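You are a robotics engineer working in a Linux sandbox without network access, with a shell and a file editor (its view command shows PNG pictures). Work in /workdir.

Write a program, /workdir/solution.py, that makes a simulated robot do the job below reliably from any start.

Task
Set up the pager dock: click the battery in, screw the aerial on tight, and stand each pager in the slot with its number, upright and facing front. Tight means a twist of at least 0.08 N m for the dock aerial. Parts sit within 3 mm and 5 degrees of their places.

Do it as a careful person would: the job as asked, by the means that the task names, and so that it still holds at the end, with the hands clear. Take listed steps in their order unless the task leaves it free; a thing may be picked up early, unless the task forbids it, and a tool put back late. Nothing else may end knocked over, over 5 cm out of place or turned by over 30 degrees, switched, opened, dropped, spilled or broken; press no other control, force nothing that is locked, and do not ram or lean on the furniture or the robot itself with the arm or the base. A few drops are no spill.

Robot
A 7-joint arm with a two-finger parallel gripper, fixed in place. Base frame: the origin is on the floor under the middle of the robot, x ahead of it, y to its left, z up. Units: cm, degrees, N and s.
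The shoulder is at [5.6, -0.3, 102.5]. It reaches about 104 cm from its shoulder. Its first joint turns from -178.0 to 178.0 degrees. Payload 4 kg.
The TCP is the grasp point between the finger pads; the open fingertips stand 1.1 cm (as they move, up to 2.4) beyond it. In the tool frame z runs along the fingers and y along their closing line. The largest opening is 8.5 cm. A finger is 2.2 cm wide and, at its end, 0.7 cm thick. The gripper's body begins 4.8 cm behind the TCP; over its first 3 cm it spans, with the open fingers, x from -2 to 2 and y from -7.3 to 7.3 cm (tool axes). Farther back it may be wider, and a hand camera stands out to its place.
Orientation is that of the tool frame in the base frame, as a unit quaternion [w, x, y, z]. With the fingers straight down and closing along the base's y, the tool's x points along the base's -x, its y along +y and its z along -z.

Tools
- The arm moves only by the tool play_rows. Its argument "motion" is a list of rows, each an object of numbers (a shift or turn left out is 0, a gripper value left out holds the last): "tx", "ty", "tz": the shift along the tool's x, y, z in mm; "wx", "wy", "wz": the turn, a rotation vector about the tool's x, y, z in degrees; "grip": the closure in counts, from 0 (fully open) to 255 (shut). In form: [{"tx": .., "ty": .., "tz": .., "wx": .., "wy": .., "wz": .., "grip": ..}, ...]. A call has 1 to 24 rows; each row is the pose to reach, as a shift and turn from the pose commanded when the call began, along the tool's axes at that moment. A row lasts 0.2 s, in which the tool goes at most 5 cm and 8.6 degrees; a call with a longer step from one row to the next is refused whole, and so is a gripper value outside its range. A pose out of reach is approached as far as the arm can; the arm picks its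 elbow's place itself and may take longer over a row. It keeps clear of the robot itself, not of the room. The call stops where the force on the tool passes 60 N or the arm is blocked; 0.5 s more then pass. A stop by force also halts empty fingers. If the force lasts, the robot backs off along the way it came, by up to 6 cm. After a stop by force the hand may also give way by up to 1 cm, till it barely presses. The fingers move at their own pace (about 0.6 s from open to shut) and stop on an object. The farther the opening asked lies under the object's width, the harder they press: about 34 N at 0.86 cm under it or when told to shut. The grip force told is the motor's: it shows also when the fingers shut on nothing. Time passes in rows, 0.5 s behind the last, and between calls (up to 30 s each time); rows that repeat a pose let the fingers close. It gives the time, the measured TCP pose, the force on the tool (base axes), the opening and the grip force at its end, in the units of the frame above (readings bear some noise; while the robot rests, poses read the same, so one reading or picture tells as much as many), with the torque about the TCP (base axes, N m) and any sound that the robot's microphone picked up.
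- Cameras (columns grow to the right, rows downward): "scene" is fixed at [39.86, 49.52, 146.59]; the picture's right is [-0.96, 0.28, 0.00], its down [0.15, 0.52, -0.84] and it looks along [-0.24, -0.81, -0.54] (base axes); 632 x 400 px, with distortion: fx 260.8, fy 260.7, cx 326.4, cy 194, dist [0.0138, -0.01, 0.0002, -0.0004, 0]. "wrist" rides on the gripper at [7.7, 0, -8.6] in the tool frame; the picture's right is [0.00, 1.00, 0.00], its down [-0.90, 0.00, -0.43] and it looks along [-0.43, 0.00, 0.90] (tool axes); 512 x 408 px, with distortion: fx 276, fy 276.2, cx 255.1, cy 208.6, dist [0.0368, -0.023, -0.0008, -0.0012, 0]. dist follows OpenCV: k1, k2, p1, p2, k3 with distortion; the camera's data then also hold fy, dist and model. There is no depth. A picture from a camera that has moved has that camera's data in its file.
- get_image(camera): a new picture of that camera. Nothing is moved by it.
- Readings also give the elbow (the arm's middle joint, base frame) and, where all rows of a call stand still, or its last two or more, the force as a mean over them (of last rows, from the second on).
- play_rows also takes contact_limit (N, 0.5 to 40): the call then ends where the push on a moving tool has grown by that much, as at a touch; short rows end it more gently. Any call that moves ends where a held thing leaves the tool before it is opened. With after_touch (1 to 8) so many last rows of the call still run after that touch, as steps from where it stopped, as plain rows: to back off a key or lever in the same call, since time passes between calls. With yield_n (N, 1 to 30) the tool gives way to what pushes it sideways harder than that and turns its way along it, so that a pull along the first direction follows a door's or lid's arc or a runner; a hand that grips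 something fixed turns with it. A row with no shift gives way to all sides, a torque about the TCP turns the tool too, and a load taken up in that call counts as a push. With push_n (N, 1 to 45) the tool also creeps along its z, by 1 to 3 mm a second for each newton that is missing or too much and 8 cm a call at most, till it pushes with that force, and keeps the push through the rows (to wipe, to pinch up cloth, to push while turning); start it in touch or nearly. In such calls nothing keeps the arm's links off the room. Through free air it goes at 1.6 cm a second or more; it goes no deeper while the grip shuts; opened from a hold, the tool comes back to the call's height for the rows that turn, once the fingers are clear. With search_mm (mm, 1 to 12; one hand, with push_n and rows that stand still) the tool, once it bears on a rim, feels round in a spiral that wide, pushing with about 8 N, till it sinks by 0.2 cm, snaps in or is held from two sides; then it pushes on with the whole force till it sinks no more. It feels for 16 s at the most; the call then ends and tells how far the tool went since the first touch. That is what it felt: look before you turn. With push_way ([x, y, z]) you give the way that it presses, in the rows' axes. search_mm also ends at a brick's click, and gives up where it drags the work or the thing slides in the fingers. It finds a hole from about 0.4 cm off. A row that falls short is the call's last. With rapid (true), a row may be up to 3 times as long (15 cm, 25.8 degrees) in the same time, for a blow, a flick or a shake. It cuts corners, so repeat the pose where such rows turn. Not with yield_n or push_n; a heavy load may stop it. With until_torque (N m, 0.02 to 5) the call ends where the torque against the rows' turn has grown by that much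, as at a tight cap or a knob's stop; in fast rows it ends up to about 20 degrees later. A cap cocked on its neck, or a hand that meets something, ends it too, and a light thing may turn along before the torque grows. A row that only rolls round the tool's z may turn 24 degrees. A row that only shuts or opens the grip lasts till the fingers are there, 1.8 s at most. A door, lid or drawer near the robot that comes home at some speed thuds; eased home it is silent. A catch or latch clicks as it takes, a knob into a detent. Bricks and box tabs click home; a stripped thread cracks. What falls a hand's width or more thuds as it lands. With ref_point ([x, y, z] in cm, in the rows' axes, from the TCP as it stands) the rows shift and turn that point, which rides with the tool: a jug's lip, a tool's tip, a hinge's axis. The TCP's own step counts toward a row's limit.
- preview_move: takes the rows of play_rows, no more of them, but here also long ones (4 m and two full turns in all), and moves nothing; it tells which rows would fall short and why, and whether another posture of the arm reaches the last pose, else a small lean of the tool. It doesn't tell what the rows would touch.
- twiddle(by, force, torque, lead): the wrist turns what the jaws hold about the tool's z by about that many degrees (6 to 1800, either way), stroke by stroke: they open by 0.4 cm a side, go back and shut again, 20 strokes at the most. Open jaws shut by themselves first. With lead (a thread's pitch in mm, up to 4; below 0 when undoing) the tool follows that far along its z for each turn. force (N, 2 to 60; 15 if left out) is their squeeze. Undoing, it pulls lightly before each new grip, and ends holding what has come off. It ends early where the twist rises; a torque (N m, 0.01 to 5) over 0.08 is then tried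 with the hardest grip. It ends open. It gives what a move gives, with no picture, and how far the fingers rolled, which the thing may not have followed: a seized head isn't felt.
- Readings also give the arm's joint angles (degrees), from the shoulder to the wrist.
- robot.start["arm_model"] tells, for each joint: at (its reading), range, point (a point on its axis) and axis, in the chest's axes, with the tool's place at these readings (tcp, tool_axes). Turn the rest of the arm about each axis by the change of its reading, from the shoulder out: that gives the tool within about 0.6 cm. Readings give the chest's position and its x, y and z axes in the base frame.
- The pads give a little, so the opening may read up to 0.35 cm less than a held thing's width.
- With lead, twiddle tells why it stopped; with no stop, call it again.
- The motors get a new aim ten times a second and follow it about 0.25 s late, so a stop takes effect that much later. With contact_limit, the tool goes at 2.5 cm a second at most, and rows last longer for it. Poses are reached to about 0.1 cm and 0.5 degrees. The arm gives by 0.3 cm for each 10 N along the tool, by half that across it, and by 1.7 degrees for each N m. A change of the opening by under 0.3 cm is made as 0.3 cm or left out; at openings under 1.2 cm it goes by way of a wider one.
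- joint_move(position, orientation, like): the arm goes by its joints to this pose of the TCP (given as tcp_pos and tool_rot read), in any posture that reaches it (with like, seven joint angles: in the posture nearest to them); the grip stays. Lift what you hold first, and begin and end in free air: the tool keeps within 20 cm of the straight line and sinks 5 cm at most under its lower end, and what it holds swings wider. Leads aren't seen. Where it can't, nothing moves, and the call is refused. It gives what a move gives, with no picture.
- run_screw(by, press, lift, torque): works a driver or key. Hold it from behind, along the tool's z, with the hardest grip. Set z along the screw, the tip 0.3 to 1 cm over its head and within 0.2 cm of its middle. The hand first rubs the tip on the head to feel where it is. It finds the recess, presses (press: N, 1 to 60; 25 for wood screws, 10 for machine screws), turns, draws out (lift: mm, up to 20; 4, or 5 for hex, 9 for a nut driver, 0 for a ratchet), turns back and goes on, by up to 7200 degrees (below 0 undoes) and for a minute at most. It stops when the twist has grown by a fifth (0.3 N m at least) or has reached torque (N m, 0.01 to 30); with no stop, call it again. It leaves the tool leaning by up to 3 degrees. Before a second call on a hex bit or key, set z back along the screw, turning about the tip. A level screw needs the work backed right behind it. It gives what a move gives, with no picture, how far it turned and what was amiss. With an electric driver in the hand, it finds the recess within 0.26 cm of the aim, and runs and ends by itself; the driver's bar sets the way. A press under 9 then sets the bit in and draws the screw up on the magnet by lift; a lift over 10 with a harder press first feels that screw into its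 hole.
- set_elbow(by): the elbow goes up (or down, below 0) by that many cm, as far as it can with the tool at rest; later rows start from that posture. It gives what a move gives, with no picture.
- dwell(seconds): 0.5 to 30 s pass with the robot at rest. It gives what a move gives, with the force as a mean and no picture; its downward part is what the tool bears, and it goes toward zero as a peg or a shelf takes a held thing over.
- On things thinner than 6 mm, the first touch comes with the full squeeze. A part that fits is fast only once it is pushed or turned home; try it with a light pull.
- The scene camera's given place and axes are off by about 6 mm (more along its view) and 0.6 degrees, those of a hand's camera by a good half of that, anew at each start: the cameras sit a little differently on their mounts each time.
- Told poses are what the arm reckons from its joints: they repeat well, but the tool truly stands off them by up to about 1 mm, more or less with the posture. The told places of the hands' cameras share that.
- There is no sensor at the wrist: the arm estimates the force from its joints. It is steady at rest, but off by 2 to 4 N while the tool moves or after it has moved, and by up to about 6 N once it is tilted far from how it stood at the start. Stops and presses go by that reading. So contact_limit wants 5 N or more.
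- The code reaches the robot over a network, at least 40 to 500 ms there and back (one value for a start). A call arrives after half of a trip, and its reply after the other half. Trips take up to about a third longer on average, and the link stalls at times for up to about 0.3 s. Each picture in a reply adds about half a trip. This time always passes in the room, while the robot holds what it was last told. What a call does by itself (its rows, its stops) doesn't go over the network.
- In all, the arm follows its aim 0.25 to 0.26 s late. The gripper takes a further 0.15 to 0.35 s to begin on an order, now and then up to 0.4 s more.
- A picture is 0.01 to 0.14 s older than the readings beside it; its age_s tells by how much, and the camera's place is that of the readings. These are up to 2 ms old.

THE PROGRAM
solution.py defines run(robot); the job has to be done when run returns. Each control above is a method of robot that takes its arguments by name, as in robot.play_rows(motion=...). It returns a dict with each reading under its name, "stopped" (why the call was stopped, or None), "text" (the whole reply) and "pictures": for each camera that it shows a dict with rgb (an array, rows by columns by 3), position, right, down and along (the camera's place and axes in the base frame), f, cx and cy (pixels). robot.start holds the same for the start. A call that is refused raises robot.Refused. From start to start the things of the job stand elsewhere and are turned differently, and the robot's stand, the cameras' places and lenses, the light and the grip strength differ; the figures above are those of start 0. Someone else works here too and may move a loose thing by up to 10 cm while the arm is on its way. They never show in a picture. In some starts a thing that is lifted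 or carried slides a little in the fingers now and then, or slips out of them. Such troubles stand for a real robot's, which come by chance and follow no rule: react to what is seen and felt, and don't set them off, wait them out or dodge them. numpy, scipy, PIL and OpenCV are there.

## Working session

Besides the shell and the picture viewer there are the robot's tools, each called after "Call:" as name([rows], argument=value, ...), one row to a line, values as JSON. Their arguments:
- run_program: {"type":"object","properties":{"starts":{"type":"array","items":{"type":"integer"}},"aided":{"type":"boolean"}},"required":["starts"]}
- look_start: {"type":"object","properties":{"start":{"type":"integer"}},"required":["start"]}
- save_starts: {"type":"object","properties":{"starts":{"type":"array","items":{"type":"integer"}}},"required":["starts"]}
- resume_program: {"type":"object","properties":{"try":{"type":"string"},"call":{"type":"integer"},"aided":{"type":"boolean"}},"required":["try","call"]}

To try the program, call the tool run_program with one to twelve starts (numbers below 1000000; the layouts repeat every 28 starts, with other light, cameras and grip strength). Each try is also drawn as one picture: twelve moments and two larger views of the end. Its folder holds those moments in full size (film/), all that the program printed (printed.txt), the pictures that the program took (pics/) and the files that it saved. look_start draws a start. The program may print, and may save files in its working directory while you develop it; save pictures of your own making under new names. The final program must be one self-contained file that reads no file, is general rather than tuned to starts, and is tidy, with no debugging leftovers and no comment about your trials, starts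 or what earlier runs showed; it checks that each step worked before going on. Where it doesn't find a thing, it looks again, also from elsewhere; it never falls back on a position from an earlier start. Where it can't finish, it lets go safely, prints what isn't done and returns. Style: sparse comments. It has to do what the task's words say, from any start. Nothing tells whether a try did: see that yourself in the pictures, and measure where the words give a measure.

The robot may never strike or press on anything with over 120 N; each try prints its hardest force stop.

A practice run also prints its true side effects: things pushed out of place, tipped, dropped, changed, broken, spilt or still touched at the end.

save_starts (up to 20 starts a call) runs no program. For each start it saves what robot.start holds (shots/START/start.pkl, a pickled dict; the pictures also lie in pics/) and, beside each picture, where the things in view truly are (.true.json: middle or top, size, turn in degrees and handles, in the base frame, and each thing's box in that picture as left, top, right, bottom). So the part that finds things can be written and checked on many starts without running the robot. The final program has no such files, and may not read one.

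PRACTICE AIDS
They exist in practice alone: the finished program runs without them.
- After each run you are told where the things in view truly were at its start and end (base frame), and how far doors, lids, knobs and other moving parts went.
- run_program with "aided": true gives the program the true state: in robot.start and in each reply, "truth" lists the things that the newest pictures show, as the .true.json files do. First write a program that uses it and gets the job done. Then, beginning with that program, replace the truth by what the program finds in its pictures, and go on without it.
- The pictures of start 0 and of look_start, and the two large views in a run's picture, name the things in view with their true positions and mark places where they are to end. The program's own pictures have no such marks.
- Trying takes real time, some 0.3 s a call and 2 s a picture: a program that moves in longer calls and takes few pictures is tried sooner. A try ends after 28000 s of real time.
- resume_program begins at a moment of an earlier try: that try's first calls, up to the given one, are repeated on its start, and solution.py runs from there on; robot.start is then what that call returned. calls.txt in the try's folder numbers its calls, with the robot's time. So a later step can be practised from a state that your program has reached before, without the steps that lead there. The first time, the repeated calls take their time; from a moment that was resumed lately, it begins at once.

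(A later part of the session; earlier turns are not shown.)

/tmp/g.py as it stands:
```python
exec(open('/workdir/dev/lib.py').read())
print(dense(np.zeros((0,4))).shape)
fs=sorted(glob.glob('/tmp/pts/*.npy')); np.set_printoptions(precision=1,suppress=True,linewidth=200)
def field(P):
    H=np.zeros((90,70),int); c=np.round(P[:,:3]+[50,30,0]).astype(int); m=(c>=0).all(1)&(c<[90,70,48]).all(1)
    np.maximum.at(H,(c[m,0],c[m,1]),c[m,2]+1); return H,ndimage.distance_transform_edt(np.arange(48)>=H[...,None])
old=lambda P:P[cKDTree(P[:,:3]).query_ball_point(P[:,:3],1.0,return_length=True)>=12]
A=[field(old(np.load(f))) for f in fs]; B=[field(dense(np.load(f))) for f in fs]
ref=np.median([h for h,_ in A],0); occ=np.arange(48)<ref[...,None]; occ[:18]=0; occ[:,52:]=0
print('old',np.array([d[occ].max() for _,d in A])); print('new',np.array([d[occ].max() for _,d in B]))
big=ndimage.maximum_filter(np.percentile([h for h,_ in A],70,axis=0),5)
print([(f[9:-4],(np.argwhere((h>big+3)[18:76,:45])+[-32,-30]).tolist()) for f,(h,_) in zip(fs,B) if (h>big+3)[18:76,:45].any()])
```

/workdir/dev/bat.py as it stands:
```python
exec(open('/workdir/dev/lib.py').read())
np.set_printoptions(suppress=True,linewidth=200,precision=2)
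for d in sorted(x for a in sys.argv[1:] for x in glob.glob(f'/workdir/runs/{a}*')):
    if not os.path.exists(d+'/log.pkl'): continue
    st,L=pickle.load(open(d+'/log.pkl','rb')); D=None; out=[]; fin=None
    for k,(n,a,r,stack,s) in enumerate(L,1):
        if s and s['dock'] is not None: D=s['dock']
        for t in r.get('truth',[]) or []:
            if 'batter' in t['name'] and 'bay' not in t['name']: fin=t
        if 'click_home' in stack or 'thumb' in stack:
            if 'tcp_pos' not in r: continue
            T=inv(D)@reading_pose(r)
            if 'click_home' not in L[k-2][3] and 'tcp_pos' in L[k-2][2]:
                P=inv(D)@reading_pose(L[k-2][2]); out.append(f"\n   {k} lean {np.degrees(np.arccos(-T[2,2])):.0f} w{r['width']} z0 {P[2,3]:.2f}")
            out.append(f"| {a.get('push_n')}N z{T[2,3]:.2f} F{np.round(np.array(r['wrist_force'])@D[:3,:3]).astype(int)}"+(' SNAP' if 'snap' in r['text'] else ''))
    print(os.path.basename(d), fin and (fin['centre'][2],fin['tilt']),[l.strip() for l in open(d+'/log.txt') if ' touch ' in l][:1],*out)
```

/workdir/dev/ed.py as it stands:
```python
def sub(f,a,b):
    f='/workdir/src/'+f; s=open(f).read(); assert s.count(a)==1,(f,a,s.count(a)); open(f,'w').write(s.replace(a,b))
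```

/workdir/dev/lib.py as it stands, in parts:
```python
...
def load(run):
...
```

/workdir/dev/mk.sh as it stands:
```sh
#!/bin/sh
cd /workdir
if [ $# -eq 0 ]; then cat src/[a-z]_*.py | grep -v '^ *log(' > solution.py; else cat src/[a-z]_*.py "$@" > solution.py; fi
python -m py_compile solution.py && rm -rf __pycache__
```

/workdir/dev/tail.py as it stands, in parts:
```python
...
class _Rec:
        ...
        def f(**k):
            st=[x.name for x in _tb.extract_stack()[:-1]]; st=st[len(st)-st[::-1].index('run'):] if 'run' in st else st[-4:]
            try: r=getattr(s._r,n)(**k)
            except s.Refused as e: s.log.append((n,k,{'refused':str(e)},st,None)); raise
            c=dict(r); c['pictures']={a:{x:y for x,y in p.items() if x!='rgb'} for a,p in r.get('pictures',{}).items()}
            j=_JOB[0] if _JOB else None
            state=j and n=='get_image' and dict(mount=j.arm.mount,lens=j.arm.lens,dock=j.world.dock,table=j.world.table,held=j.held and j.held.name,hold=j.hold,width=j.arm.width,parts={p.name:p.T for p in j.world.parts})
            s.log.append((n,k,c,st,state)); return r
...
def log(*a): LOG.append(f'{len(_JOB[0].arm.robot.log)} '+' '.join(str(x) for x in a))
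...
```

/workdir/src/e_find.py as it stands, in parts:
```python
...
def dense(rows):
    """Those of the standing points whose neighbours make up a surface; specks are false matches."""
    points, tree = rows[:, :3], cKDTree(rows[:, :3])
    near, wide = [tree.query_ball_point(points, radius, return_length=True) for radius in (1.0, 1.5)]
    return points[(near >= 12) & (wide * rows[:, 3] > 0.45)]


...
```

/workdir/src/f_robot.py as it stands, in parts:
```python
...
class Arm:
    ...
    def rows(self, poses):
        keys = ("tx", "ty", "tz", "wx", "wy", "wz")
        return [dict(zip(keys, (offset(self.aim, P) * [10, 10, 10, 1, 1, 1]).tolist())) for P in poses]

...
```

```bash
cd /workdir; ulimit -v 2800000; cat >> /tmp/g.py <<'EOF'
print([tuple((np.array(np.unravel_index((d*occ).argmax(),d.shape))-[50,30,0]).tolist()) for _,d in B])
def hyst(P,r):
    Q=old(P)[:,:3]; return Q[cKDTree(dense(P)).query(Q)[0]<r]
for r in (2,3):
    C=[field(hyst(np.load(f),r)) for f in fs]; print(r,np.array([d[occ].max() for _,d in C]))
    print([(f[9:-4],(np.argwhere((h>big+3)[18:76,:45])+[-32,-30]).tolist()) for f,(h,_) in zip(fs,C) if (h>big+3)[18:76,:45].any()])
occ[78:]=0; occ[:22]=0
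for n,S in (('old',A),('new',B),('hyst',C)): print(n,np.array([d[occ].max() for _,d in S]))
EOF
timeout 550 python /tmp/g.py | tail -n +5
```

```text
[(36, 4, 15), (36, 4, 14), (36, 4, 0), (32, 17, 19), (36, 4, 14), (36, 4, 15), (36, 4, 11), (36, 4, 0), (36, 4, 15), (36, 4, 0), (36, 4, 0), (-29, 4, 12), (-18, 4, 13), (32, 4, 21), (-26, 10, 12), (-29, 4, 6), (36, 4, 0), (36, 4, 15), (32, 17, 17), (36, 4, 11), (36, 4, 15), (36, 4, 15), (36, 4, 13), (32, 17, 18), (36, 4, 15), (-32, 4, 0), (-28, 11, 0), (36, 4, 15), (-31, 9, 12), (36, 4, 0), (-25, 11, 12), (-17, 4, 14), (36, 4, 0), (36, 4, 8)]
2 [3.2 4.  3.  3.  4.  3.2 3.  3.  2.8 3.  3.  2.2 2.  3.  1.4 2.2 3.  4.  3.  3.2 4.  3.2 4.  3.  3.2 1.  1.  3.2 1.  3.  1.  1.  3.  4. ]
[('020_start13', [[23, -10], [23, -9]]), ('022_start27', [[23, -10], [23, -9]]), ('023_start109', [[-9, 8]])]
3 [3.2 4.  3.  3.  4.  3.2 3.  3.  1.4 2.  3.  2.2 1.4 3.  1.4 1.4 3.  4.  2.2 3.2 4.  3.2 4.  3.  3.  1.  1.  2.2 1.  3.  1.  1.  3.  4. ]
[('020_start13', [[23, -10], [23, -9]]), ('022_start27', [[23, -10], [23, -9]]), ('023_start109', [[-9, 8]])]
old [1.  1.4 1.  1.4 1.  1.  1.  1.4 1.4 1.4 1.  1.4 1.4 1.4 1.4 1.  1.  2.  1.  1.4 1.  1.  1.  1.4 2.  1.  1.  1.  1.  1.  1.  1.  1.  1. ]
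new [1.  1.4 1.  1.4 1.  1.  2.  1.4 1.4 1.4 1.  1.4 2.  1.4 1.4 1.4 1.  2.  1.  1.4 1.  1.  1.  2.  2.  1.  1.  1.  1.  1.4 1.  1.4 1.  1. ]
hyst [1.  1.4 1.  1.4 1.  1.  1.  1.4 1.4 1.4 1.  1.4 1.4 1.4 1.4 1.  1.  2.  1.  1.4 1.  1.  1.  1.4 2.  1.  1.  1.  1.  1.  1.  1.  1.  1. ]
```

```bash
cd /workdir; cat > /tmp/e.py <<'EOF'
exec(open('/workdir/dev/ed.py').read())
sub('e_find.py','''    """Those of the standing points whose neighbours make up a surface; specks are false matches."""''',
'''    """Those of the standing points that lie on or next to a surface; lone specks are false matches."""''')
sub('e_find.py','''    return points[(near >= 12) & (wide * rows[:, 3] > 0.45)]
''','''    surface = cKDTree(points[(near >= 12) & (wide * rows[:, 3] > 0.45)])
    return points[(near >= 12) & (surface.query(points)[0] < 3)]
''')
EOF
python /tmp/e.py; dev/mk.sh dev/tail.py; ulimit -v 2800000; timeout 500 python /tmp/g.py | head -4; mkdir -p dev/src_024; cp src/*.py dev/src_024/
```

```text
(0, 3)
old [2.2 2.  1.4 3.  4.  1.4 1.  3.  1.4 2.  1.  2.2 1.4 2.2 1.4 1.4 1.  2.2 2.2 3.2 2.2 2.2 2.2 3.  2.2 1.  1.  2.2 1.  1.  1.  1.  1.  2. ]
new [3.2 4.  3.  3.  4.  3.2 3.  3.  1.4 2.  3.  2.2 1.4 3.  1.4 1.4 3.  4.  2.2 3.2 4.  3.2 4.  3.  3.  1.  1.  2.2 1.  3.  1.  1.  3.  4. ]
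[('020_start13', [[23, -10], [23, -9]]), ('022_start27', [[23, -10], [23, -9]]), ('023_start109', [[-9, 8]])]
```

Call:
run_program(starts=[100,112,113,114,115,116,117,118,119,120,121,122], aided=false)

```text
start 100: the program ran to its end; ended at 886 s after 455 calls; force stops 0; side effects: none; picture: runs/024_start100/film.png
truly, at the start (base frame, cm): number six pager middle [56.9, -10.2, 91.6], turned -156.0 degrees; number three pager middle [44.8, -14.1, 91.6], turned -121.0 degrees; number eight pager middle [40.7, -20.6, 91.6], turned -131.0 degrees; number one pager middle [35.4, -24.8, 91.6], turned -136.0 degrees; number four pager middle [29.1, -30.1, 91.6], turned -134.0 degrees; number seven pager middle [23.9, -38.2, 91.6], turned -138.0 degrees; number two pager middle [54.0, -22.3, 91.6], turned -135.0 degrees; number five pager middle [33.5, -44.9, 91.6], turned -140.0 degrees; dock battery middle [39.5, -52.3, 92.0], turned 141.0 degrees; dock aerial middle [64.4, -15.2, 94.4], turned -144.0 degrees
truly, at the end (base frame, cm): number six pager middle [43.5, -35.9, 97.7], turned -135.0 degrees; number three pager middle [51.1, -33.2, 97.7], turned -135.0 degrees; number eight pager middle [48.3, -40.7, 97.7], turned -135.0 degrees; number one pager middle [46.2, -28.3, 97.7], turned -135.0 degrees; number four pager middle [53.4, -35.6, 97.7], turned -135.0 degrees; number seven pager middle [45.9, -38.3, 97.7], turned -135.0 degrees; number two pager middle [48.6, -30.8, 97.7], turned -135.0 degrees; number five pager middle [41.1, -33.4, 97.7], turned -135.0 degrees; dock battery middle [56.6, -39.6, 94.2], turned -135.0 degrees; dock aerial middle [50.7, -45.7, 97.0], turned 171.0 degrees; pager dock middle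 [49.2, -36.4, 93.1], turned -135.0 degrees; lid middle [65.4, -30.0, 111.9], turned -135.0 degrees; water bottle middle [65.4, -30.0, 101.5], turned -135.0 degrees; rubber stamp middle [62.9, -44.5, 94.8], turned -135.0 degrees; lid middle [73.3, -22.4, 102.5], turned -135.0 degrees; takeaway cup middle [73.2, -22.3, 96.5], turned -135.0 degrees
truly, parts that move: power slider slides from 0 (shut) to 12 (open) mm: 12 at the start, 12 to 12 on the way, 12 at the end; print key slides from 0 (shut) to 2 (open) mm: -0 at the start, -0 to -0 on the way, -0 at the end; microwave door turns from 0 (shut) to 100 (open) degrees: 0 at the start, 0 to 0 on the way, 0 at the end
Trouble: the arm stopped in row 1: the held thing left the tool.
The dock is set up.
cpu 44

start 112: the program ran to its end; ended at 963 s after 482 calls; force stops 0; side effects: none; picture: runs/024_start112/film.png
truly, at the start (base frame, cm): number six pager middle [42.2, -51.5, 91.6], turned 153.0 degrees; number three pager middle [28.9, -42.3, 91.6], turned 170.0 degrees; number eight pager middle [19.7, -43.6, 91.6], turned -173.0 degrees; number one pager middle [10.4, -41.7, 91.6], turned 178.0 degrees; number four pager middle [3.9, -43.9, 91.6], turned 179.0 degrees; number seven pager middle [-3.9, -42.0, 91.6], turned -180.0 degrees; number two pager middle [28.9, -57.8, 91.6], turned 177.0 degrees; number five pager middle [-2.4, -58.6, 91.6], turned -161.0 degrees; dock battery middle [-1.6, -68.9, 92.0], turned 171.0 degrees; dock aerial middle [34.2, -56.4, 94.4], turned 175.0 degrees; pager dock middle [14.0, -60.5, 93.1], turned -180.0 degrees; lid middle [30.0, -67.5, 111.9], turned 180.0 degrees
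truly, at the end (base frame, cm): number six pager middle [10.3, -56.2, 97.7], turned 179.0 degrees; number three pager middle [17.5, -59.6, 97.7], turned 180.0 degrees; number eight pager middle [10.3, -63.0, 97.7], turned -180.0 degrees; number one pager middle [17.5, -52.9, 97.7], turned 179.0 degrees; number four pager middle [17.5, -63.0, 97.7], turned 180.0 degrees; number seven pager middle [10.3, -59.6, 97.7], turned 180.0 degrees; number two pager middle [17.5, -56.2, 97.7], turned 180.0 degrees; number five pager middle [10.3, -52.8, 97.7], turned 180.0 degrees; dock battery middle [16.8, -68.1, 94.2], turned 180.0 degrees; dock aerial middle [8.3, -68.3, 97.0], turned 144.0 degrees; pager dock middle [13.9, -60.6, 93.1], turned 180.0 degrees; lid middle [30.0, -67.5, 111.9], turned 180.0 degrees; water bottle middle [30.0, -67.5, 101.5], turned -180.0 degrees; rubber stamp middle [18.0, -76.0, 94.8], turned -180.0 degrees; lid middle [41.0, -67.6, 102.5], turned -180.0 degrees; takeaway cup middle [41.0, -67.5, 96.5], turned -180.0 degrees
truly, parts that move: microwave door turns from 0 (shut) to 100 (open) degrees: 0 at the start, 0 to 0 on the way, 0 at the end; power slider slides from 0 (shut) to 12 (open) mm: 12 at the start, 12 to 12 on the way, 12 at the end; print key slides from 0 (shut) to 2 (open) mm: -0 at the start, -0 to -0 on the way, -0 at the end; paper lid turns from 0 (shut) to 100 (open) degrees: -0 at the start, -0 to -0 on the way, -0 at the end
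Trouble: the arm stopped in row 5: the held thing left the tool.
Trouble: the arm stopped in row 16: the held thing left the tool.
The dock is set up.
cpu 41

start 113: the program ran to its end; ended at 934 s after 468 calls; force stops 0; side effects: none; picture: runs/024_start113/film.png
truly, at the start (base frame, cm): number six pager middle [53.2, -10.1, 91.6], turned -156.0 degrees; number three pager middle [39.8, -18.0, 91.6], turned -128.0 degrees; number eight pager middle [36.1, -25.6, 91.6], turned -132.0 degrees; number one pager middle [30.0, -28.7, 91.6], turned -133.0 degrees; number four pager middle [24.9, -34.9, 91.6], turned -141.0 degrees; number seven pager middle [17.9, -40.0, 91.6], turned -144.0 degrees; number two pager middle [52.9, -27.3, 91.6], turned -136.0 degrees; number five pager middle [31.1, -52.7, 91.6], turned -153.0 degrees; dock battery middle [41.6, -57.8, 92.0], turned -19.0 degrees; dock aerial middle [59.9, -18.2, 91.8], turned 73.0 degrees; lid middle [61.9, -33.6, 111.9], turned -135.0 degrees; water bottle middle [61.9, -33.6, 101.5], turned -135.0 degrees; pager dock middle [45.6, -39.9, 93.1], turned -135.0 degrees; lid middle [69.8, -25.9, 102.5], turned -135.0 degrees; takeaway cup middle [69.7, -25.8, 96.5], turned -135.0 degrees; rubber stamp middle [59.4, -48.1, 94.8], turned -135.0 degrees
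truly, at the end (base frame, cm): number six pager middle [40.0, -39.4, 97.7], turned -135.0 degrees; number three pager middle [47.5, -36.7, 97.7], turned -135.0 degrees; number eight pager middle [44.8, -44.2, 97.7], turned -135.0 degrees; number one pager middle [42.7, -31.9, 97.7], turned -135.0 degrees; number four pager middle [49.9, -39.1, 97.7], turned -135.0 degrees; number seven pager middle [42.4, -41.8, 97.7], turned -135.0 degrees; number two pager middle [45.1, -34.3, 97.7], turned -135.0 degrees; number five pager middle [37.6, -37.0, 97.7], turned -135.0 degrees; dock battery middle [53.1, -43.1, 94.2], turned -135.0 degrees; dock aerial middle [47.2, -49.2, 97.0], turned 155.0 degrees; lid middle [61.9, -33.6, 111.9], turned -135.0 degrees; pager dock middle [45.6, -39.9, 93.1], turned -135.0 degrees; water bottle middle [61.9, -33.6, 101.5], turned -135.0 degrees; lid middle [69.8, -25.9, 102.5], turned -135.0 degrees; rubber stamp middle [59.4, -48.1, 94.8], turned -135.0 degrees; takeaway cup middle [69.7, -25.8, 96.5], turned -135.0 degrees
truly, parts that move: power slider slides from 0 (shut) to 12 (open) mm: 12 at the start, 12 to 12 on the way, 12 at the end; print key slides from 0 (shut) to 2 (open) mm: -0 at the start, -0 to -0 on the way, -0 at the end; microwave door turns from 0 (shut) to 100 (open) degrees: 0 at the start, 0 to 0 on the way, 0 at the end; paper lid turns from 0 (shut) to 100 (open) degrees: -0 at the start, -0 to -0 on the way, -0 at the end; microwave turntable turns from 0 (shut) to 90 (open) degrees: 0 at the start, 0 to 0 on the way, 0 at the end
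The dock is set up.
cpu 54

start 114: the program ran to its end; ended at 1302 s after 643 calls; force stops 0; side effects: none; picture: runs/024_start114/film.png
truly, at the start (base frame, cm): number six pager middle [36.7, -48.7, 91.6], turned 152.0 degrees; number three pager middle [25.0, -47.3, 91.6], turned 178.0 degrees; number eight pager middle [18.0, -47.3, 91.6], turned 179.0 degrees; number one pager middle [11.4, -45.9, 91.6], turned -175.0 degrees; number four pager middle [4.6, -48.9, 91.6], turned 178.0 degrees; number seven pager middle [-3.4, -48.6, 91.6], turned -167.0 degrees; number two pager middle [29.6, -61.4, 91.6], turned 175.0 degrees; number five pager middle [-3.3, -66.4, 91.6], turned 160.0 degrees; dock battery middle [-1.3, -78.2, 92.0], turned 150.0 degrees; dock aerial middle [36.6, -60.1, 94.4], turned -153.0 degrees; microwave door middle [-35.4, -70.8, 99.1], turned to 0.0 degrees (shut 0.0, open 100.0)
truly, at the end (base frame, cm): number six pager middle [10.5, -60.7, 97.7], turned 179.0 degrees; number three pager middle [17.7, -64.3, 97.7], turned 179.0 degrees; number eight pager middle [10.4, -67.6, 97.7], turned 179.0 degrees; number one pager middle [17.8, -57.5, 97.7], turned 179.0 degrees; number four pager middle [17.6, -67.7, 97.7], turned 179.0 degrees; number seven pager middle [10.5, -64.2, 97.7], turned 179.0 degrees; number two pager middle [17.7, -60.9, 97.7], turned 179.0 degrees; number five pager middle [10.6, -57.4, 97.7], turned 179.0 degrees; dock battery middle [16.8, -72.8, 94.2], turned 179.0 degrees; dock aerial middle [8.3, -72.8, 97.0], turned 175.0 degrees; pager dock middle [14.0, -65.2, 93.1], turned 179.0 degrees; lid middle [30.0, -72.5, 111.9], turned 180.0 degrees; water bottle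 middle [30.0, -72.5, 101.5], turned 180.0 degrees; rubber stamp middle [18.0, -81.0, 94.8], turned 180.0 degrees; lid middle [41.0, -72.7, 102.5], turned 180.0 degrees; takeaway cup middle [41.0, -72.5, 96.5], turned 180.0 degrees
truly, parts that move: microwave door turns from 0 (shut) to 100 (open) degrees: 0 at the start, 0 to 0 on the way, 0 at the end; print key slides from 0 (shut) to 2 (open) mm: -0 at the start, -0 to -0 on the way, -0 at the end; power slider slides from 0 (shut) to 12 (open) mm: 12 at the start, 12 to 12 on the way, 12 at the end; paper lid turns from 0 (shut) to 100 (open) degrees: -0 at the start, -0 to -0 on the way, -0 at the end
Trouble: the aerial isn't tight yet.
The dock is set up.
cpu 39

start 115: the program ran to its end; ended at 957 s after 436 calls; force stops 0; side effects: none; picture: runs/024_start115/film.png
truly, at the start (base frame, cm): number six pager middle [58.3, -8.8, 91.6], turned -147.0 degrees; number three pager middle [45.9, -12.4, 91.6], turned -132.0 degrees; number eight pager middle [40.5, -17.4, 91.6], turned -144.0 degrees; number one pager middle [34.3, -24.4, 91.6], turned -139.0 degrees; number four pager middle [27.8, -29.7, 91.6], turned -132.0 degrees; number seven pager middle [24.5, -36.4, 91.6], turned -125.0 degrees; number two pager middle [54.2, -21.7, 91.6], turned -126.0 degrees; number five pager middle [35.1, -43.1, 91.6], turned -135.0 degrees; dock battery middle [39.4, -51.6, 92.0], turned -128.0 degrees; dock aerial middle [64.3, -19.0, 94.4], turned -130.0 degrees; lid middle [65.4, -30.0, 111.9], turned -135.0 degrees; pager dock middle [49.2, -36.4, 93.1], turned -135.0 degrees; water bottle middle [65.4, -30.0, 101.5], turned -135.0 degrees; lid middle [73.3, -22.4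, 102.5], turned -135.0 degrees
truly, at the end (base frame, cm): number six pager middle [43.6, -35.8, 97.7], turned -135.0 degrees; number three pager middle [51.0, -33.2, 97.7], turned -135.0 degrees; number eight pager middle [48.4, -40.6, 97.7], turned -135.0 degrees; number one pager middle [46.2, -28.3, 97.7], turned -135.0 degrees; number four pager middle [53.4, -35.6, 97.7], turned -135.0 degrees; number seven pager middle [45.9, -38.3, 97.7], turned -135.0 degrees; number two pager middle [48.6, -30.8, 97.7], turned -135.0 degrees; number five pager middle [41.1, -33.5, 97.7], turned -135.0 degrees; dock battery middle [56.6, -39.5, 94.2], turned -135.0 degrees; dock aerial middle [50.8, -45.7, 97.0], turned -145.0 degrees; pager dock middle [49.2, -36.4, 93.1], turned -135.0 degrees; lid middle [65.4, -30.0, 111.9], turned -135.0 degrees; water bottle middle [65.4, -30.0, 101.5], turned -135.0 degrees; rubber stamp middle [62.9, -44.5, 94.8], turned -135.0 degrees; lid middle [73.3, -22.4, 102.5], turned -135.0 degrees; takeaway cup middle [73.2, -22.3, 96.5], turned -135.0 degrees
truly, parts that move: power slider slides from 0 (shut) to 12 (open) mm: 12 at the start, 12 to 12 on the way, 12 at the end; print key slides from 0 (shut) to 2 (open) mm: -0 at the start, -0 to -0 on the way, -0 at the end; microwave door turns from 0 (shut) to 100 (open) degrees: 0 at the start, 0 to 0 on the way, 0 at the end; paper lid turns from 0 (shut) to 100 (open) degrees: -0 at the start, -0 to -0 on the way, -0 at the end; right bench cupboard door turns from 0 (shut) to 108 (open) degrees: 0 at the start, 0 to 0 on the way, 0 at the end
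The dock is set up.
cpu 39

start 116: the program ran to its end; ended at 813 s after 420 calls; force stops 0; side effects: none; picture: runs/024_start116/film.png
truly, at the start (base frame, cm): number six pager middle [44.8, -43.5, 91.6], turned 177.0 degrees; number three pager middle [36.1, -43.7, 91.6], turned 173.0 degrees; number eight pager middle [28.2, -43.3, 91.6], turned -177.0 degrees; number one pager middle [20.6, -42.5, 91.6], turned 174.0 degrees; number four pager middle [13.8, -42.6, 91.6], turned -177.0 degrees; number seven pager middle [3.6, -41.5, 91.6], turned -173.0 degrees; number two pager middle [38.8, -55.6, 91.6], turned 179.0 degrees; number five pager middle [7.8, -64.1, 91.6], turned -176.0 degrees; dock battery middle [16.6, -77.8, 92.0], turned 170.0 degrees; dock aerial middle [48.4, -52.2, 94.4], turned 173.0 degrees
truly, at the end (base frame, cm): number six pager middle [20.4, -56.0, 97.7], turned 180.0 degrees; number three pager middle [27.6, -59.4, 97.7], turned 180.0 degrees; number eight pager middle [20.4, -62.8, 97.7], turned 180.0 degrees; number one pager middle [27.6, -52.6, 97.7], turned 180.0 degrees; number four pager middle [27.5, -62.9, 97.7], turned 180.0 degrees; number seven pager middle [20.3, -59.4, 97.7], turned 180.0 degrees; number two pager middle [27.6, -56.0, 97.7], turned 180.0 degrees; number five pager middle [20.4, -52.6, 97.7], turned 180.0 degrees; dock battery middle [26.9, -68.0, 94.2], turned 179.0 degrees; dock aerial middle [18.4, -68.1, 97.0], turned 142.0 degrees; lid middle [40.0, -67.5, 111.9], turned 180.0 degrees; pager dock middle [23.9, -60.4, 93.1], turned 180.0 degrees; water bottle middle [40.0, -67.5, 101.5], turned 180.0 degrees; rubber stamp middle [28.0, -76.0, 94.8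], turned 180.0 degrees; lid middle [51.0, -67.7, 102.5], turned 180.0 degrees; takeaway cup middle [51.0, -67.5, 96.5], turned 180.0 degrees
truly, parts that move: power slider slides from 0 (shut) to 12 (open) mm: 12 at the start, 12 to 12 on the way, 12 at the end; print key slides from 0 (shut) to 2 (open) mm: -0 at the start, -0 to -0 on the way, -0 at the end; microwave door turns from 0 (shut) to 100 (open) degrees: 0 at the start, 0 to 0 on the way, 0 at the end; ink pad lid turns from 0 (shut) to 180 (open) degrees: 180 at the start, 180 to 180 on the way, 180 at the end
The dock is set up.
cpu 37

start 117: the program ran to its end; ended at 800 s after 417 calls; force stops 0; side effects: none; picture: runs/024_start117/film.png
truly, at the start (base frame, cm): number six pager middle [49.2, -54.2, 91.6], turned -178.0 degrees; number three pager middle [32.1, -41.9, 91.6], turned 171.0 degrees; number eight pager middle [23.6, -43.2, 91.6], turned -171.0 degrees; number one pager middle [15.9, -41.4, 91.6], turned 173.0 degrees; number four pager middle [7.9, -41.4, 91.6], turned -171.0 degrees; number seven pager middle [-0.7, -43.1, 91.6], turned -174.0 degrees; number two pager middle [32.7, -58.0, 91.6], turned -176.0 degrees; number five pager middle [-0.8, -58.7, 91.6], turned 171.0 degrees; dock battery middle [7.2, -74.9, 92.0], turned 176.0 degrees; dock aerial middle [38.8, -52.7, 94.4], turned 167.0 degrees; pager dock middle [19.0, -60.5, 93.1], turned 180.0 degrees; lid middle [35.0, -67.5, 111.9], turned 180.0 degrees
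truly, at the end (base frame, cm): number six pager middle [15.4, -56.1, 97.7], turned 180.0 degrees; number three pager middle [22.6, -59.5, 97.7], turned 180.0 degrees; number eight pager middle [15.4, -62.9, 97.7], turned 180.0 degrees; number one pager middle [22.6, -52.7, 97.7], turned 180.0 degrees; number four pager middle [22.5, -62.9, 97.7], turned -180.0 degrees; number seven pager middle [15.4, -59.5, 97.7], turned 180.0 degrees; number two pager middle [22.6, -56.1, 97.7], turned 180.0 degrees; number five pager middle [15.4, -52.6, 97.7], turned 180.0 degrees; dock battery middle [21.9, -68.0, 94.2], turned 180.0 degrees; dock aerial middle [13.4, -68.1, 97.0], turned 137.0 degrees; pager dock middle [19.0, -60.5, 93.1], turned 180.0 degrees; lid middle [35.0, -67.5, 111.9], turned 180.0 degrees; water bottle middle [35.0, -67.5, 101.5], turned 180.0 degrees; rubber stamp middle [23.0, -76.0, 94.8], turned 180.0 degrees; lid middle [46.0, -67.7, 102.5], turned 180.0 degrees; takeaway cup middle [46.0, -67.5, 96.5], turned 180.0 degrees
truly, parts that move: microwave door turns from 0 (shut) to 100 (open) degrees: 0 at the start, 0 to 0 on the way, 0 at the end; power slider slides from 0 (shut) to 12 (open) mm: 12 at the start, 12 to 12 on the way, 12 at the end; print key slides from 0 (shut) to 2 (open) mm: -0 at the start, -0 to -0 on the way, -0 at the end; paper lid turns from 0 (shut) to 100 (open) degrees: -0 at the start, -0 to -0 on the way, -0 at the end; ink pad lid turns from 0 (shut) to 180 (open) degrees: 180 at the start, 180 to 180 on the way, 180 at the end
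The dock is set up.
cpu 35

start 118: the program ran to its end; ended at 917 s after 435 calls; force stops 0; side effects: none; picture: runs/024_start118/film.png
truly, at the start (base frame, cm): number six pager middle [52.9, -10.1, 91.6], turned -163.0 degrees; number three pager middle [40.6, -18.9, 91.6], turned -133.0 degrees; number eight pager middle [36.5, -24.6, 91.6], turned -129.0 degrees; number one pager middle [31.3, -29.8, 91.6], turned -135.0 degrees; number four pager middle [24.3, -33.8, 91.6], turned -139.0 degrees; number seven pager middle [18.4, -42.1, 91.6], turned -138.0 degrees; number two pager middle [51.4, -25.8, 91.6], turned -133.0 degrees; number five pager middle [28.8, -49.7, 91.6], turned -123.0 degrees; dock battery middle [35.6, -56.1, 92.0], turned -128.0 degrees; dock aerial middle [57.9, -17.9, 91.8], turned -176.0 degrees; pager dock middle [45.6, -39.9, 93.1], turned -135.0 degrees; lid middle [61.9, -33.6, 111.9], turned -135.0 degrees
truly, at the end (base frame, cm): number six pager middle [40.0, -39.4, 97.7], turned -135.0 degrees; number three pager middle [47.5, -36.7, 97.7], turned -135.0 degrees; number eight pager middle [44.8, -44.2, 97.7], turned -135.0 degrees; number one pager middle [42.7, -31.9, 97.7], turned -135.0 degrees; number four pager middle [49.9, -39.1, 97.7], turned -135.0 degrees; number seven pager middle [42.4, -41.8, 97.7], turned -135.0 degrees; number two pager middle [45.1, -34.3, 97.7], turned -135.0 degrees; number five pager middle [37.6, -37.0, 97.7], turned -135.0 degrees; dock battery middle [53.1, -43.1, 94.2], turned -135.0 degrees; dock aerial middle [47.2, -49.3, 97.0], turned 55.0 degrees; lid middle [61.9, -33.6, 111.9], turned -135.0 degrees; pager dock middle [45.6, -39.9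, 93.1], turned -135.0 degrees; water bottle middle [61.9, -33.6, 101.5], turned -135.0 degrees; lid middle [69.8, -25.9, 102.5], turned -135.0 degrees; rubber stamp middle [59.4, -48.1, 94.8], turned -135.0 degrees; takeaway cup middle [69.7, -25.8, 96.5], turned -135.0 degrees
truly, parts that move: microwave door turns from 0 (shut) to 100 (open) degrees: 0 at the start, 0 to 0 on the way, 0 at the end; power slider slides from 0 (shut) to 12 (open) mm: 12 at the start, 12 to 12 on the way, 12 at the end; print key slides from 0 (shut) to 2 (open) mm: -0 at the start, -0 to -0 on the way, -0 at the end; paper lid turns from 0 (shut) to 100 (open) degrees: -0 at the start, -0 to -0 on the way, -0 at the end
The dock is set up.
cpu 44

start 119: the program ran to its end; ended at 926 s after 450 calls; force stops 0; side effects: none; picture: runs/024_start119/film.png
truly, at the start (base frame, cm): number six pager middle [68.8, -5.7, 91.6], turned -151.0 degrees; number three pager middle [50.4, -8.2, 91.6], turned -130.0 degrees; number eight pager middle [44.5, -15.5, 91.6], turned -166.0 degrees; number one pager middle [37.2, -21.2, 91.6], turned -132.0 degrees; number four pager middle [31.6, -26.7, 91.6], turned -127.0 degrees; number seven pager middle [25.9, -32.1, 91.6], turned -147.0 degrees; number two pager middle [59.2, -20.1, 91.6], turned -135.0 degrees; number five pager middle [37.5, -37.9, 91.6], turned -134.0 degrees; dock battery middle [49.0, -52.4, 92.0], turned -130.0 degrees; dock aerial middle [63.2, -12.3, 91.8], turned 100.0 degrees; pager dock middle [52.7, -32.9, 93.1], turned -135.0 degrees; microwave door middle [21.5, -71.5, 99.1], turned to 0.0 degrees (shut 0.0, open 100.0)
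truly, at the end (base frame, cm): number six pager middle [47.1, -32.3, 97.7], turned -135.0 degrees; number three pager middle [54.5, -29.7, 97.7], turned -135.0 degrees; number eight pager middle [51.8, -37.2, 97.7], turned -135.0 degrees; number one pager middle [49.7, -24.8, 97.7], turned -135.0 degrees; number four pager middle [56.9, -32.1, 97.7], turned -135.0 degrees; number seven pager middle [49.5, -34.7, 97.7], turned -135.0 degrees; number two pager middle [52.1, -27.3, 97.7], turned -135.0 degrees; number five pager middle [44.6, -30.0, 97.7], turned -135.0 degrees; dock battery middle [60.1, -36.0, 94.2], turned -135.0 degrees; dock aerial middle [54.3, -42.2, 97.0], turned -145.0 degrees; pager dock middle [52.7, -32.9, 93.1], turned -135.0 degrees; lid middle [68.9, -26.5, 111.9], turned -135.0 degrees; water bottle middle [68.9, -26.5, 101.5], turned -135.0 degrees; rubber stamp middle [66.5, -41.0, 94.8], turned -135.0 degrees; lid middle [76.8, -18.8, 102.5], turned -135.0 degrees; power slider middle [67.0, -61.4, 102.6], slid to 1.2 (shut 0.0, open 1.2)
truly, parts that move: microwave door turns from 0 (shut) to 100 (open) degrees: 0 at the start, 0 to 0 on the way, 0 at the end; power slider slides from 0 (shut) to 12 (open) mm: 12 at the start, 12 to 12 on the way, 12 at the end; print key slides from 0 (shut) to 2 (open) mm: -0 at the start, -0 to -0 on the way, -0 at the end; paper lid turns from 0 (shut) to 100 (open) degrees: -0 at the start, -0 to -0 on the way, -0 at the end
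The dock is set up.
cpu 48

start 120: the program ran to its end; ended at 847 s after 438 calls; force stops 0; side effects: none; picture: runs/024_start120/film.png
truly, at the start (base frame, cm): number six pager middle [45.9, -55.3, 91.6], turned -169.0 degrees; number three pager middle [35.9, -40.5, 91.6], turned -178.0 degrees; number eight pager middle [26.8, -41.9, 91.6], turned 164.0 degrees; number one pager middle [16.4, -43.3, 91.6], turned -177.0 degrees; number four pager middle [9.7, -43.2, 91.6], turned 177.0 degrees; number seven pager middle [-0.2, -43.4, 91.6], turned 163.0 degrees; number two pager middle [34.6, -54.5, 91.6], turned -177.0 degrees; number five pager middle [4.7, -55.6, 91.6], turned 175.0 degrees; dock battery middle [2.2, -65.4, 92.0], turned -155.0 degrees; dock aerial middle [40.2, -55.5, 94.4], turned 180.0 degrees; pager dock middle [19.0, -60.5, 93.1], turned 180.0 degrees; lid middle [35.0, -67.5, 111.9], turned 180.0 degrees; water bottle middle [35.0, -67.5, 101.5], turned 180.0 degrees
truly, at the end (base frame, cm): number six pager middle [15.4, -56.0, 97.7], turned 180.0 degrees; number three pager middle [22.6, -59.5, 97.7], turned 180.0 degrees; number eight pager middle [15.4, -62.9, 97.7], turned 180.0 degrees; number one pager middle [22.6, -52.6, 97.7], turned 180.0 degrees; number four pager middle [22.6, -62.9, 97.7], turned 180.0 degrees; number seven pager middle [15.4, -59.4, 97.7], turned 180.0 degrees; number two pager middle [22.6, -56.0, 97.7], turned 180.0 degrees; number five pager middle [15.4, -52.7, 97.7], turned 180.0 degrees; dock battery middle [21.9, -68.0, 94.3], turned 180.0 degrees; dock aerial middle [13.4, -68.1, 97.0], turned 150.0 degrees; pager dock middle [19.0, -60.4, 93.1],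 turned 180.0 degrees; lid middle [35.0, -67.5, 111.9], turned 180.0 degrees; water bottle middle [35.0, -67.5, 101.5], turned 180.0 degrees; rubber stamp middle [23.0, -76.0, 94.8], turned 180.0 degrees; lid middle [46.0, -67.7, 102.5], turned 180.0 degrees; takeaway cup middle [46.0, -67.5, 96.5], turned 180.0 degrees
truly, parts that move: microwave door turns from 0 (shut) to 100 (open) degrees: 0 at the start, 0 to 0 on the way, 0 at the end; power slider slides from 0 (shut) to 12 (open) mm: 12 at the start, 12 to 12 on the way, 12 at the end; print key slides from 0 (shut) to 2 (open) mm: -0 at the start, -0 to -0 on the way, -0 at the end; ink pad lid turns from 0 (shut) to 180 (open) degrees: 180 at the start, 180 to 180 on the way, 180 at the end
Trouble: the aerial isn't where it was.
The dock is set up.
cpu 37

start 121: the program ran to its end; ended at 959 s after 456 calls; force stops 0; side effects: none; picture: runs/024_start121/film.png
truly, at the start (base frame, cm): number six pager middle [42.1, -42.4, 91.6], turned -161.0 degrees; number three pager middle [32.0, -42.7, 91.6], turned 163.0 degrees; number eight pager middle [23.0, -40.8, 91.6], turned 170.0 degrees; number one pager middle [15.7, -42.8, 91.6], turned -178.0 degrees; number four pager middle [8.8, -42.6, 91.6], turned -177.0 degrees; number seven pager middle [-0.7, -42.2, 91.6], turned -179.0 degrees; number two pager middle [33.2, -54.7, 91.6], turned -167.0 degrees; number five pager middle [2.8, -54.1, 91.6], turned 156.0 degrees; dock battery middle [3.3, -71.7, 92.0], turned -156.0 degrees; dock aerial middle [41.6, -56.2, 94.4], turned 161.0 degrees; pager dock middle [19.0, -60.5, 93.1], turned 180.0 degrees; microwave door middle [-30.4, -65.8, 99.1], turned to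 0.0 degrees (shut 0.0, open 100.0)
truly, at the end (base frame, cm): number six pager middle [7.6, -60.6, 97.7], turned -170.0 degrees; number three pager middle [15.2, -62.7, 97.7], turned -171.0 degrees; number eight pager middle [8.7, -67.3, 97.7], turned -170.0 degrees; number one pager middle [14.1, -56.0, 97.7], turned -171.0 degrees; number four pager middle [15.8, -66.1, 97.7], turned -170.0 degrees; number seven pager middle [8.1, -63.9, 97.7], turned -171.0 degrees; number two pager middle [14.6, -59.4, 97.7], turned -171.0 degrees; number five pager middle [6.9, -57.2, 97.7], turned -171.0 degrees; dock battery middle [16.0, -71.2, 94.2], turned -170.0 degrees; dock aerial middle [7.6, -72.8, 97.0], turned 141.0 degrees; pager dock middle [11.8, -64.3, 93.1], turned -171.0 degrees; lid middle [35.0, -67.5, 111.9], turned 180.0 degrees; water bottle middle [35.0, -67.5, 101.5], turned 180.0 degrees; rubber stamp middle [23.0, -76.0, 94.8], turned 180.0 degrees; lid middle [46.0, -67.7, 102.5], turned 180.0 degrees; microwave door middle [-30.4, -65.8, 99.1], turned to 0.0 degrees (shut 0.0, open 100.0)
truly, parts that move: microwave door turns from 0 (shut) to 100 (open) degrees: 0 at the start, 0 to 0 on the way, 0 at the end; power slider slides from 0 (shut) to 12 (open) mm: 12 at the start, 12 to 12 on the way, 12 at the end; print key slides from 0 (shut) to 2 (open) mm: -0 at the start, -0 to -0 on the way, -0 at the end; ink pad lid turns from 0 (shut) to 180 (open) degrees: 180 at the start, 180 to 180 on the way, 180 at the end
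Trouble: the arm stopped in row 5: the held thing left the tool.
Trouble: the pager 5 isn't where it was.
The dock is set up.
cpu 40

start 122: the program ran to its end; ended at 3 s after 2 calls; force stops 0; side effects: none; picture: runs/024_start122/film.png
truly, at the start (base frame, cm): number six pager middle [33.4, 54.2, 91.6], turned -80.0 degrees; number three pager middle [31.5, 45.8, 91.6], turned -110.0 degrees; number eight pager middle [32.3, 34.0, 91.6], turned -79.0 degrees; number one pager middle [31.2, 26.2, 91.6], turned -92.0 degrees; number four pager middle [30.9, 17.3, 91.6], turned -88.0 degrees; number seven pager middle [30.6, 9.9, 91.6], turned -86.0 degrees; number two pager middle [47.5, 44.9, 91.6], turned -91.0 degrees; number five pager middle [48.9, 11.0, 91.6], turned -93.0 degrees; dock battery middle [67.7, 17.4, 92.0], turned 93.0 degrees; dock aerial middle [45.1, 53.2, 94.4], turned -96.0 degrees; pager dock middle [50.5, 29.0, 93.1], turned -90.0 degrees
truly, at the end (base frame, cm): number six pager middle [33.4, 54.2, 91.6], turned -80.0 degrees; number three pager middle [31.5, 45.8, 91.6], turned -110.0 degrees; number eight pager middle [32.3, 34.0, 91.6], turned -79.0 degrees; number one pager middle [31.2, 26.2, 91.6], turned -92.0 degrees; number four pager middle [30.9, 17.3, 91.6], turned -88.0 degrees; number seven pager middle [30.6, 9.9, 91.6], turned -86.0 degrees; number two pager middle [47.5, 44.9, 91.6], turned -91.0 degrees; number five pager middle [48.9, 11.0, 91.6], turned -93.0 degrees; dock battery middle [67.7, 17.4, 92.0], turned 93.0 degrees; dock aerial middle [45.1, 53.2, 94.4], turned -96.0 degrees
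Stopped: the arm stopped in row 2: the arm was blocked (arm near the robot's body).
Not done: battery, aerial, pager 1, pager 2, pager 3, pager 4, pager 5, pager 6, pager 7, pager 8.
cpu 0
```

```bash
cd /workdir; ulimit -v 2800000; python - <<'EOF'
import pickle
st,L=pickle.load(open('/workdir/runs/024_start122/log.pkl','rb'))
print({k:st[k] for k in ('tcp_pos','tool_rot','joint angles','elbow')})
for e in L: print(e[0],e[3],str(e[1])[:400]); print(e[2].get('text'))
EOF
cat runs/024_start122/calls.txt | cut -c1-200; grep -h "twists\|TROUBLE" runs/024_start114/log.txt; timeout 100 python dev/bat.py 024_start120; grep "dock" runs/024_start121/log.txt | tr '\n' ';' | cut -c1-1200
```

```text
{'tcp_pos': [11.62, 35.73, 113.31], 'tool_rot': [0.0, 0.0, 1.0, -0.001], 'joint angles': [80.9, 6.5, 0.1, 83.5, 0.0, 90.0, 99.2], 'elbow': [7.29, 4.6, 144.29]}
play_rows ['work', 'survey', 'find_dock', 'travel', '<genexpr>', 'by_joints', 'follow', 'glide'] {'motion': [{'tx': 0.0, 'ty': -0.039999960000187684, 'tz': -19.999960000040176, 'wx': 6.6592921290638345e-18, 'wy': 0.0, 'wz': 0.0}, {'tx': 0.0, 'ty': -0.07999992000023326, 'tz': -39.99992000008007, 'wx': 6.6592921290638345e-18, 'wy': 0.0, 'wz': 0.0}]}
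t: 1.9
tcp_pos: [11.6, 35.73, 115.02]
tool_rot: [0.0, 0.0, 1.0, 0.0]
wrist_force: [0.9, 1.0, 0.3]
torque: [-0.28, 0.11, 0.01]
width: 8.53
gripper_force: 0.0
joint angles: [69.2, 7.1, -13.7, 80.1, 1.6, 93.1, 97.4]
elbow: [8.29, 4.51, 144.29]
joints allow a turn about the tool's z of: [110.0, -80.0]
chest position: [0.02, -0.0, 102.48]
chest axes: [[1.0, 0.0, 0.0], [0.0, 1.0, 0.0], [0.0, 0.0, 1.0]]
stops so far: 1
stopped in row 2: the arm was blocked (arm near the robot's body); the commanded pose is now the measured one
play_rows ['withdraw', 'grip'] {'motion': [{'grip': 0}]}
t: 2.9
tcp_pos: [11.6, 35.72, 114.97]
tool_rot: [0.0, 0.0, 1.0, -0.001]
wrist_force: [0.8, 0.9, 0.4]
mean force: [0.88, 0.88, 0.39]
torque: [-0.27, 0.1, 0.02]
width: 8.53
gripper_force: 0.2
joint angles: [69.2, 7.1, -13.7, 80.1, 1.6, 93.1, 97.4]
elbow: [8.31, 4.49, 144.21]
joints allow a turn about the tool's z of: [110.0, -80.0]
chest position: [0.02, -0.0, 102.48]
chest axes: [[1.0, 0.0, 0.0], [0.0, 1.0, 0.0], [0.0, 0.0, 1.0]]
stops so far: 1
1 1.9 s play_rows
2 2.9 s play_rows
251 TROUBLE the aerial isn't tight yet
420 twists [0.11 0.18 0.12 0.21 0.17 0.12 0.24 0.2  0.16 0.04 0.15 0.08 0.12 0.09 0.09 0.05 0.08 0.1  0.06 0.08 0.13 0.05 0.13 0.13 0.28 0.29]
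024_start120 None ['48 touch (0, 0) 0.35'] 
   49 lean 12 w5.48 z0 5.67 | 13N z5.46 F[ 1 -1 10] SNAP | 3N z5.45 F[1 1 1]
56 dock [-0.01  0.06  0.02] 0.73;78 dock [-0.01 -0.   -0.01] 0.71;194 dock [ 0.08 -0.03 -0.67] 0.76;215 dock [ 0.01 -0.01 -0.19] 0.72;231 dock [-0.03 -0.11 -0.12] 0.77;260 dock [ 0.03  0.04 -0.02] 0.78;280 dock [-0.01 -0.1  -0.11] 0.77;300 dock [-0.    0.02 -0.08] 0.81;336 dock [ 7.1   3.93 10.08] 0.75;382 dock [0.03 0.07 0.33] 0.7;402 dock [ 0.    0.03 -0.06] 0.69;410 dock [-0.    0.33  0.21] 0.55;453 dock [-0.02 -0.28 -0.18] 0.6;
```

View /workdir/runs/024_start122/film.png

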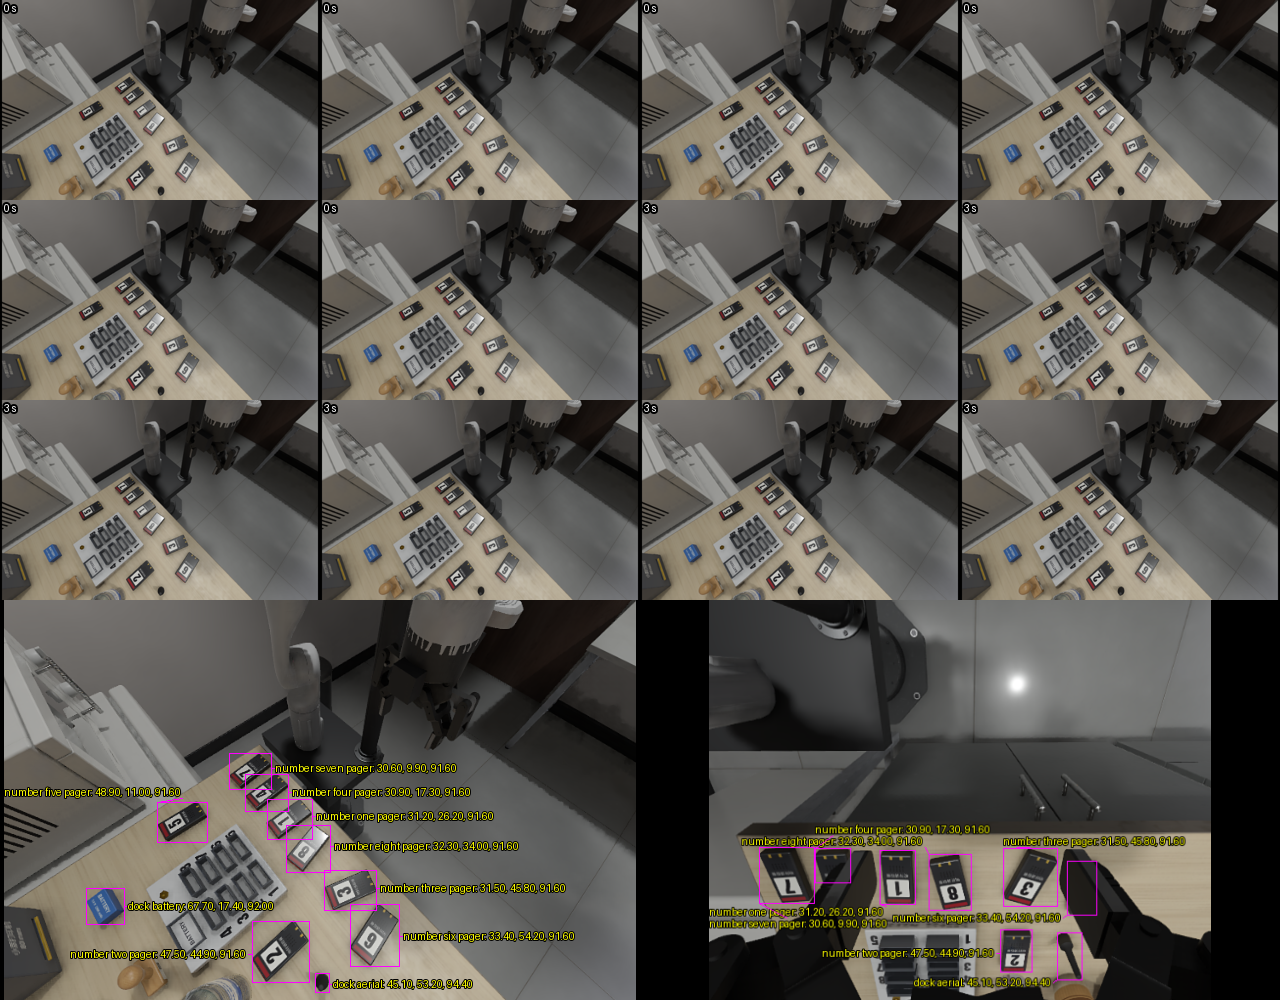

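```bash
cd /workdir; ulimit -v 2800000; ls runs | grep -E "start(10|11|12|25)$"; cat > /tmp/s.py <<'EOF'
import pickle,glob,numpy as np,re,collections
C=collections.Counter()
for d in sorted(glob.glob('/workdir/runs/*/log.pkl')):
    try: st,L=pickle.load(open(d,'rb'))
    except Exception as e: continue
    for k,e in enumerate(L,1):
        t=e[2].get('text','') or e[2].get('refused','')
        if "robot's" in t or 'itself' in t or 'blocked' in t:
            for l in t.split('\n'):
                if "robot's" in l or 'itself' in l or 'blocked' in l:
                    C[d.split('/')[3],e[0]]+=1
                    if C[d.split('/')[3],e[0]]<2: print(d.split('/')[3],k,e[0],l[:170])
print(C)
EOF
timeout 500 python /tmp/s.py | tail -30; python - <<'EOF'
import pickle,glob,json,numpy as np
for s in sorted(glob.glob('/workdir/shots/*'),key=lambda s:int(s.split('/')[-1])):
    st=pickle.load(open(s+'/start.pkl','rb')); n=int(s.split('/')[-1])
    if st['tcp_pos'][1]>-5 or n<2: print(n,st['tcp_pos'],st['joint angles'],np.round(st['pictures']['scene']['position'],1))
print(len(glob.glob('/workdir/shots/*')))
EOF
```

```text
006_start10
007_start10
007_start11
008_start12
010_start25
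011_start25
012_start25
013_start25
014_start25
015_start25
016_start25
017_start25
018_start10
022_start11
022_start12
018_start10 146 play_rows stopped in row 12: the arm was blocked; the commanded pose is now the measured one
018_start10 324 joint_move stopped: the arm was blocked (hand on something outside); the commanded pose is now the measured one
018_start10 545 preview_move would fall short: row 2 (row 2: the arm would meet the robot's body; short by 9.4 cm and 18.0 degrees; another posture of the arm reaches the last pose)
020_start22 63 play_rows stopped in row 10: the arm was blocked (hand on something outside); the commanded pose is now the measured one
021_start21 66 play_rows stopped in row 7: the arm was blocked; the commanded pose is now the measured one
021_start22 57 play_rows stopped in row 7: the arm was blocked; the commanded pose is now the measured one
021_start9 65 play_rows stopped in row 7: the arm was blocked; the commanded pose is now the measured one
024_start122 1 play_rows stopped in row 2: the arm was blocked (arm near the robot's body); the commanded pose is now the measured one
Counter({('018_start10', 'play_rows'): 17, ('021_start22', 'play_rows'): 4, ('018_start10', 'joint_move'): 1, ('018_start10', 'preview_move'): 1, ('020_start22', 'play_rows'): 1, ('021_start21', 'play_rows'): 1, ('021_start9', 'play_rows'): 1, ('024_start122', 'play_rows'): 1})
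0 [25.46, -27.71, 116.36] [-53.9, 3.4, 1.3, 81.4, -0.1, 95.2, -124.8] [ 39.9  49.5 146.6]
1 [16.99, -33.48, 118.25] [-48.5, 5.5, 27.1, 76.1, -2.5, 99.0, -104.8] [ 40.   64.5 146.6]
10 [13.08, 35.23, 120.13] [81.1, 7.1, 3.3, 70.3, -0.4, 102.7, 102.0] [ 40.   49.9 162.3]
11 [43.31, 15.49, 116.85] [-3.6, 15.9, -37.8, 68.7, 9.8, 98.3, 148.5] [  5.4 -49.9 162.5]
12 [37.58, 2.37, 120.97] [116.0, -26.8, 69.6, 76.5, 27.0, 111.2, 141.8] [  5.2 -49.6 146.5]
17 [37.39, 4.41, 113.33] [115.6, -29.4, 69.6, 91.7, 27.8, 98.3, 135.6] [ 40.2 -64.8 162.4]
18 [37.51, 3.1, 120.24] [116.2, -26.6, 69.9, 78.1, 26.5, 109.5, 140.9] [  5.4 -64.7 146.6]
28
```

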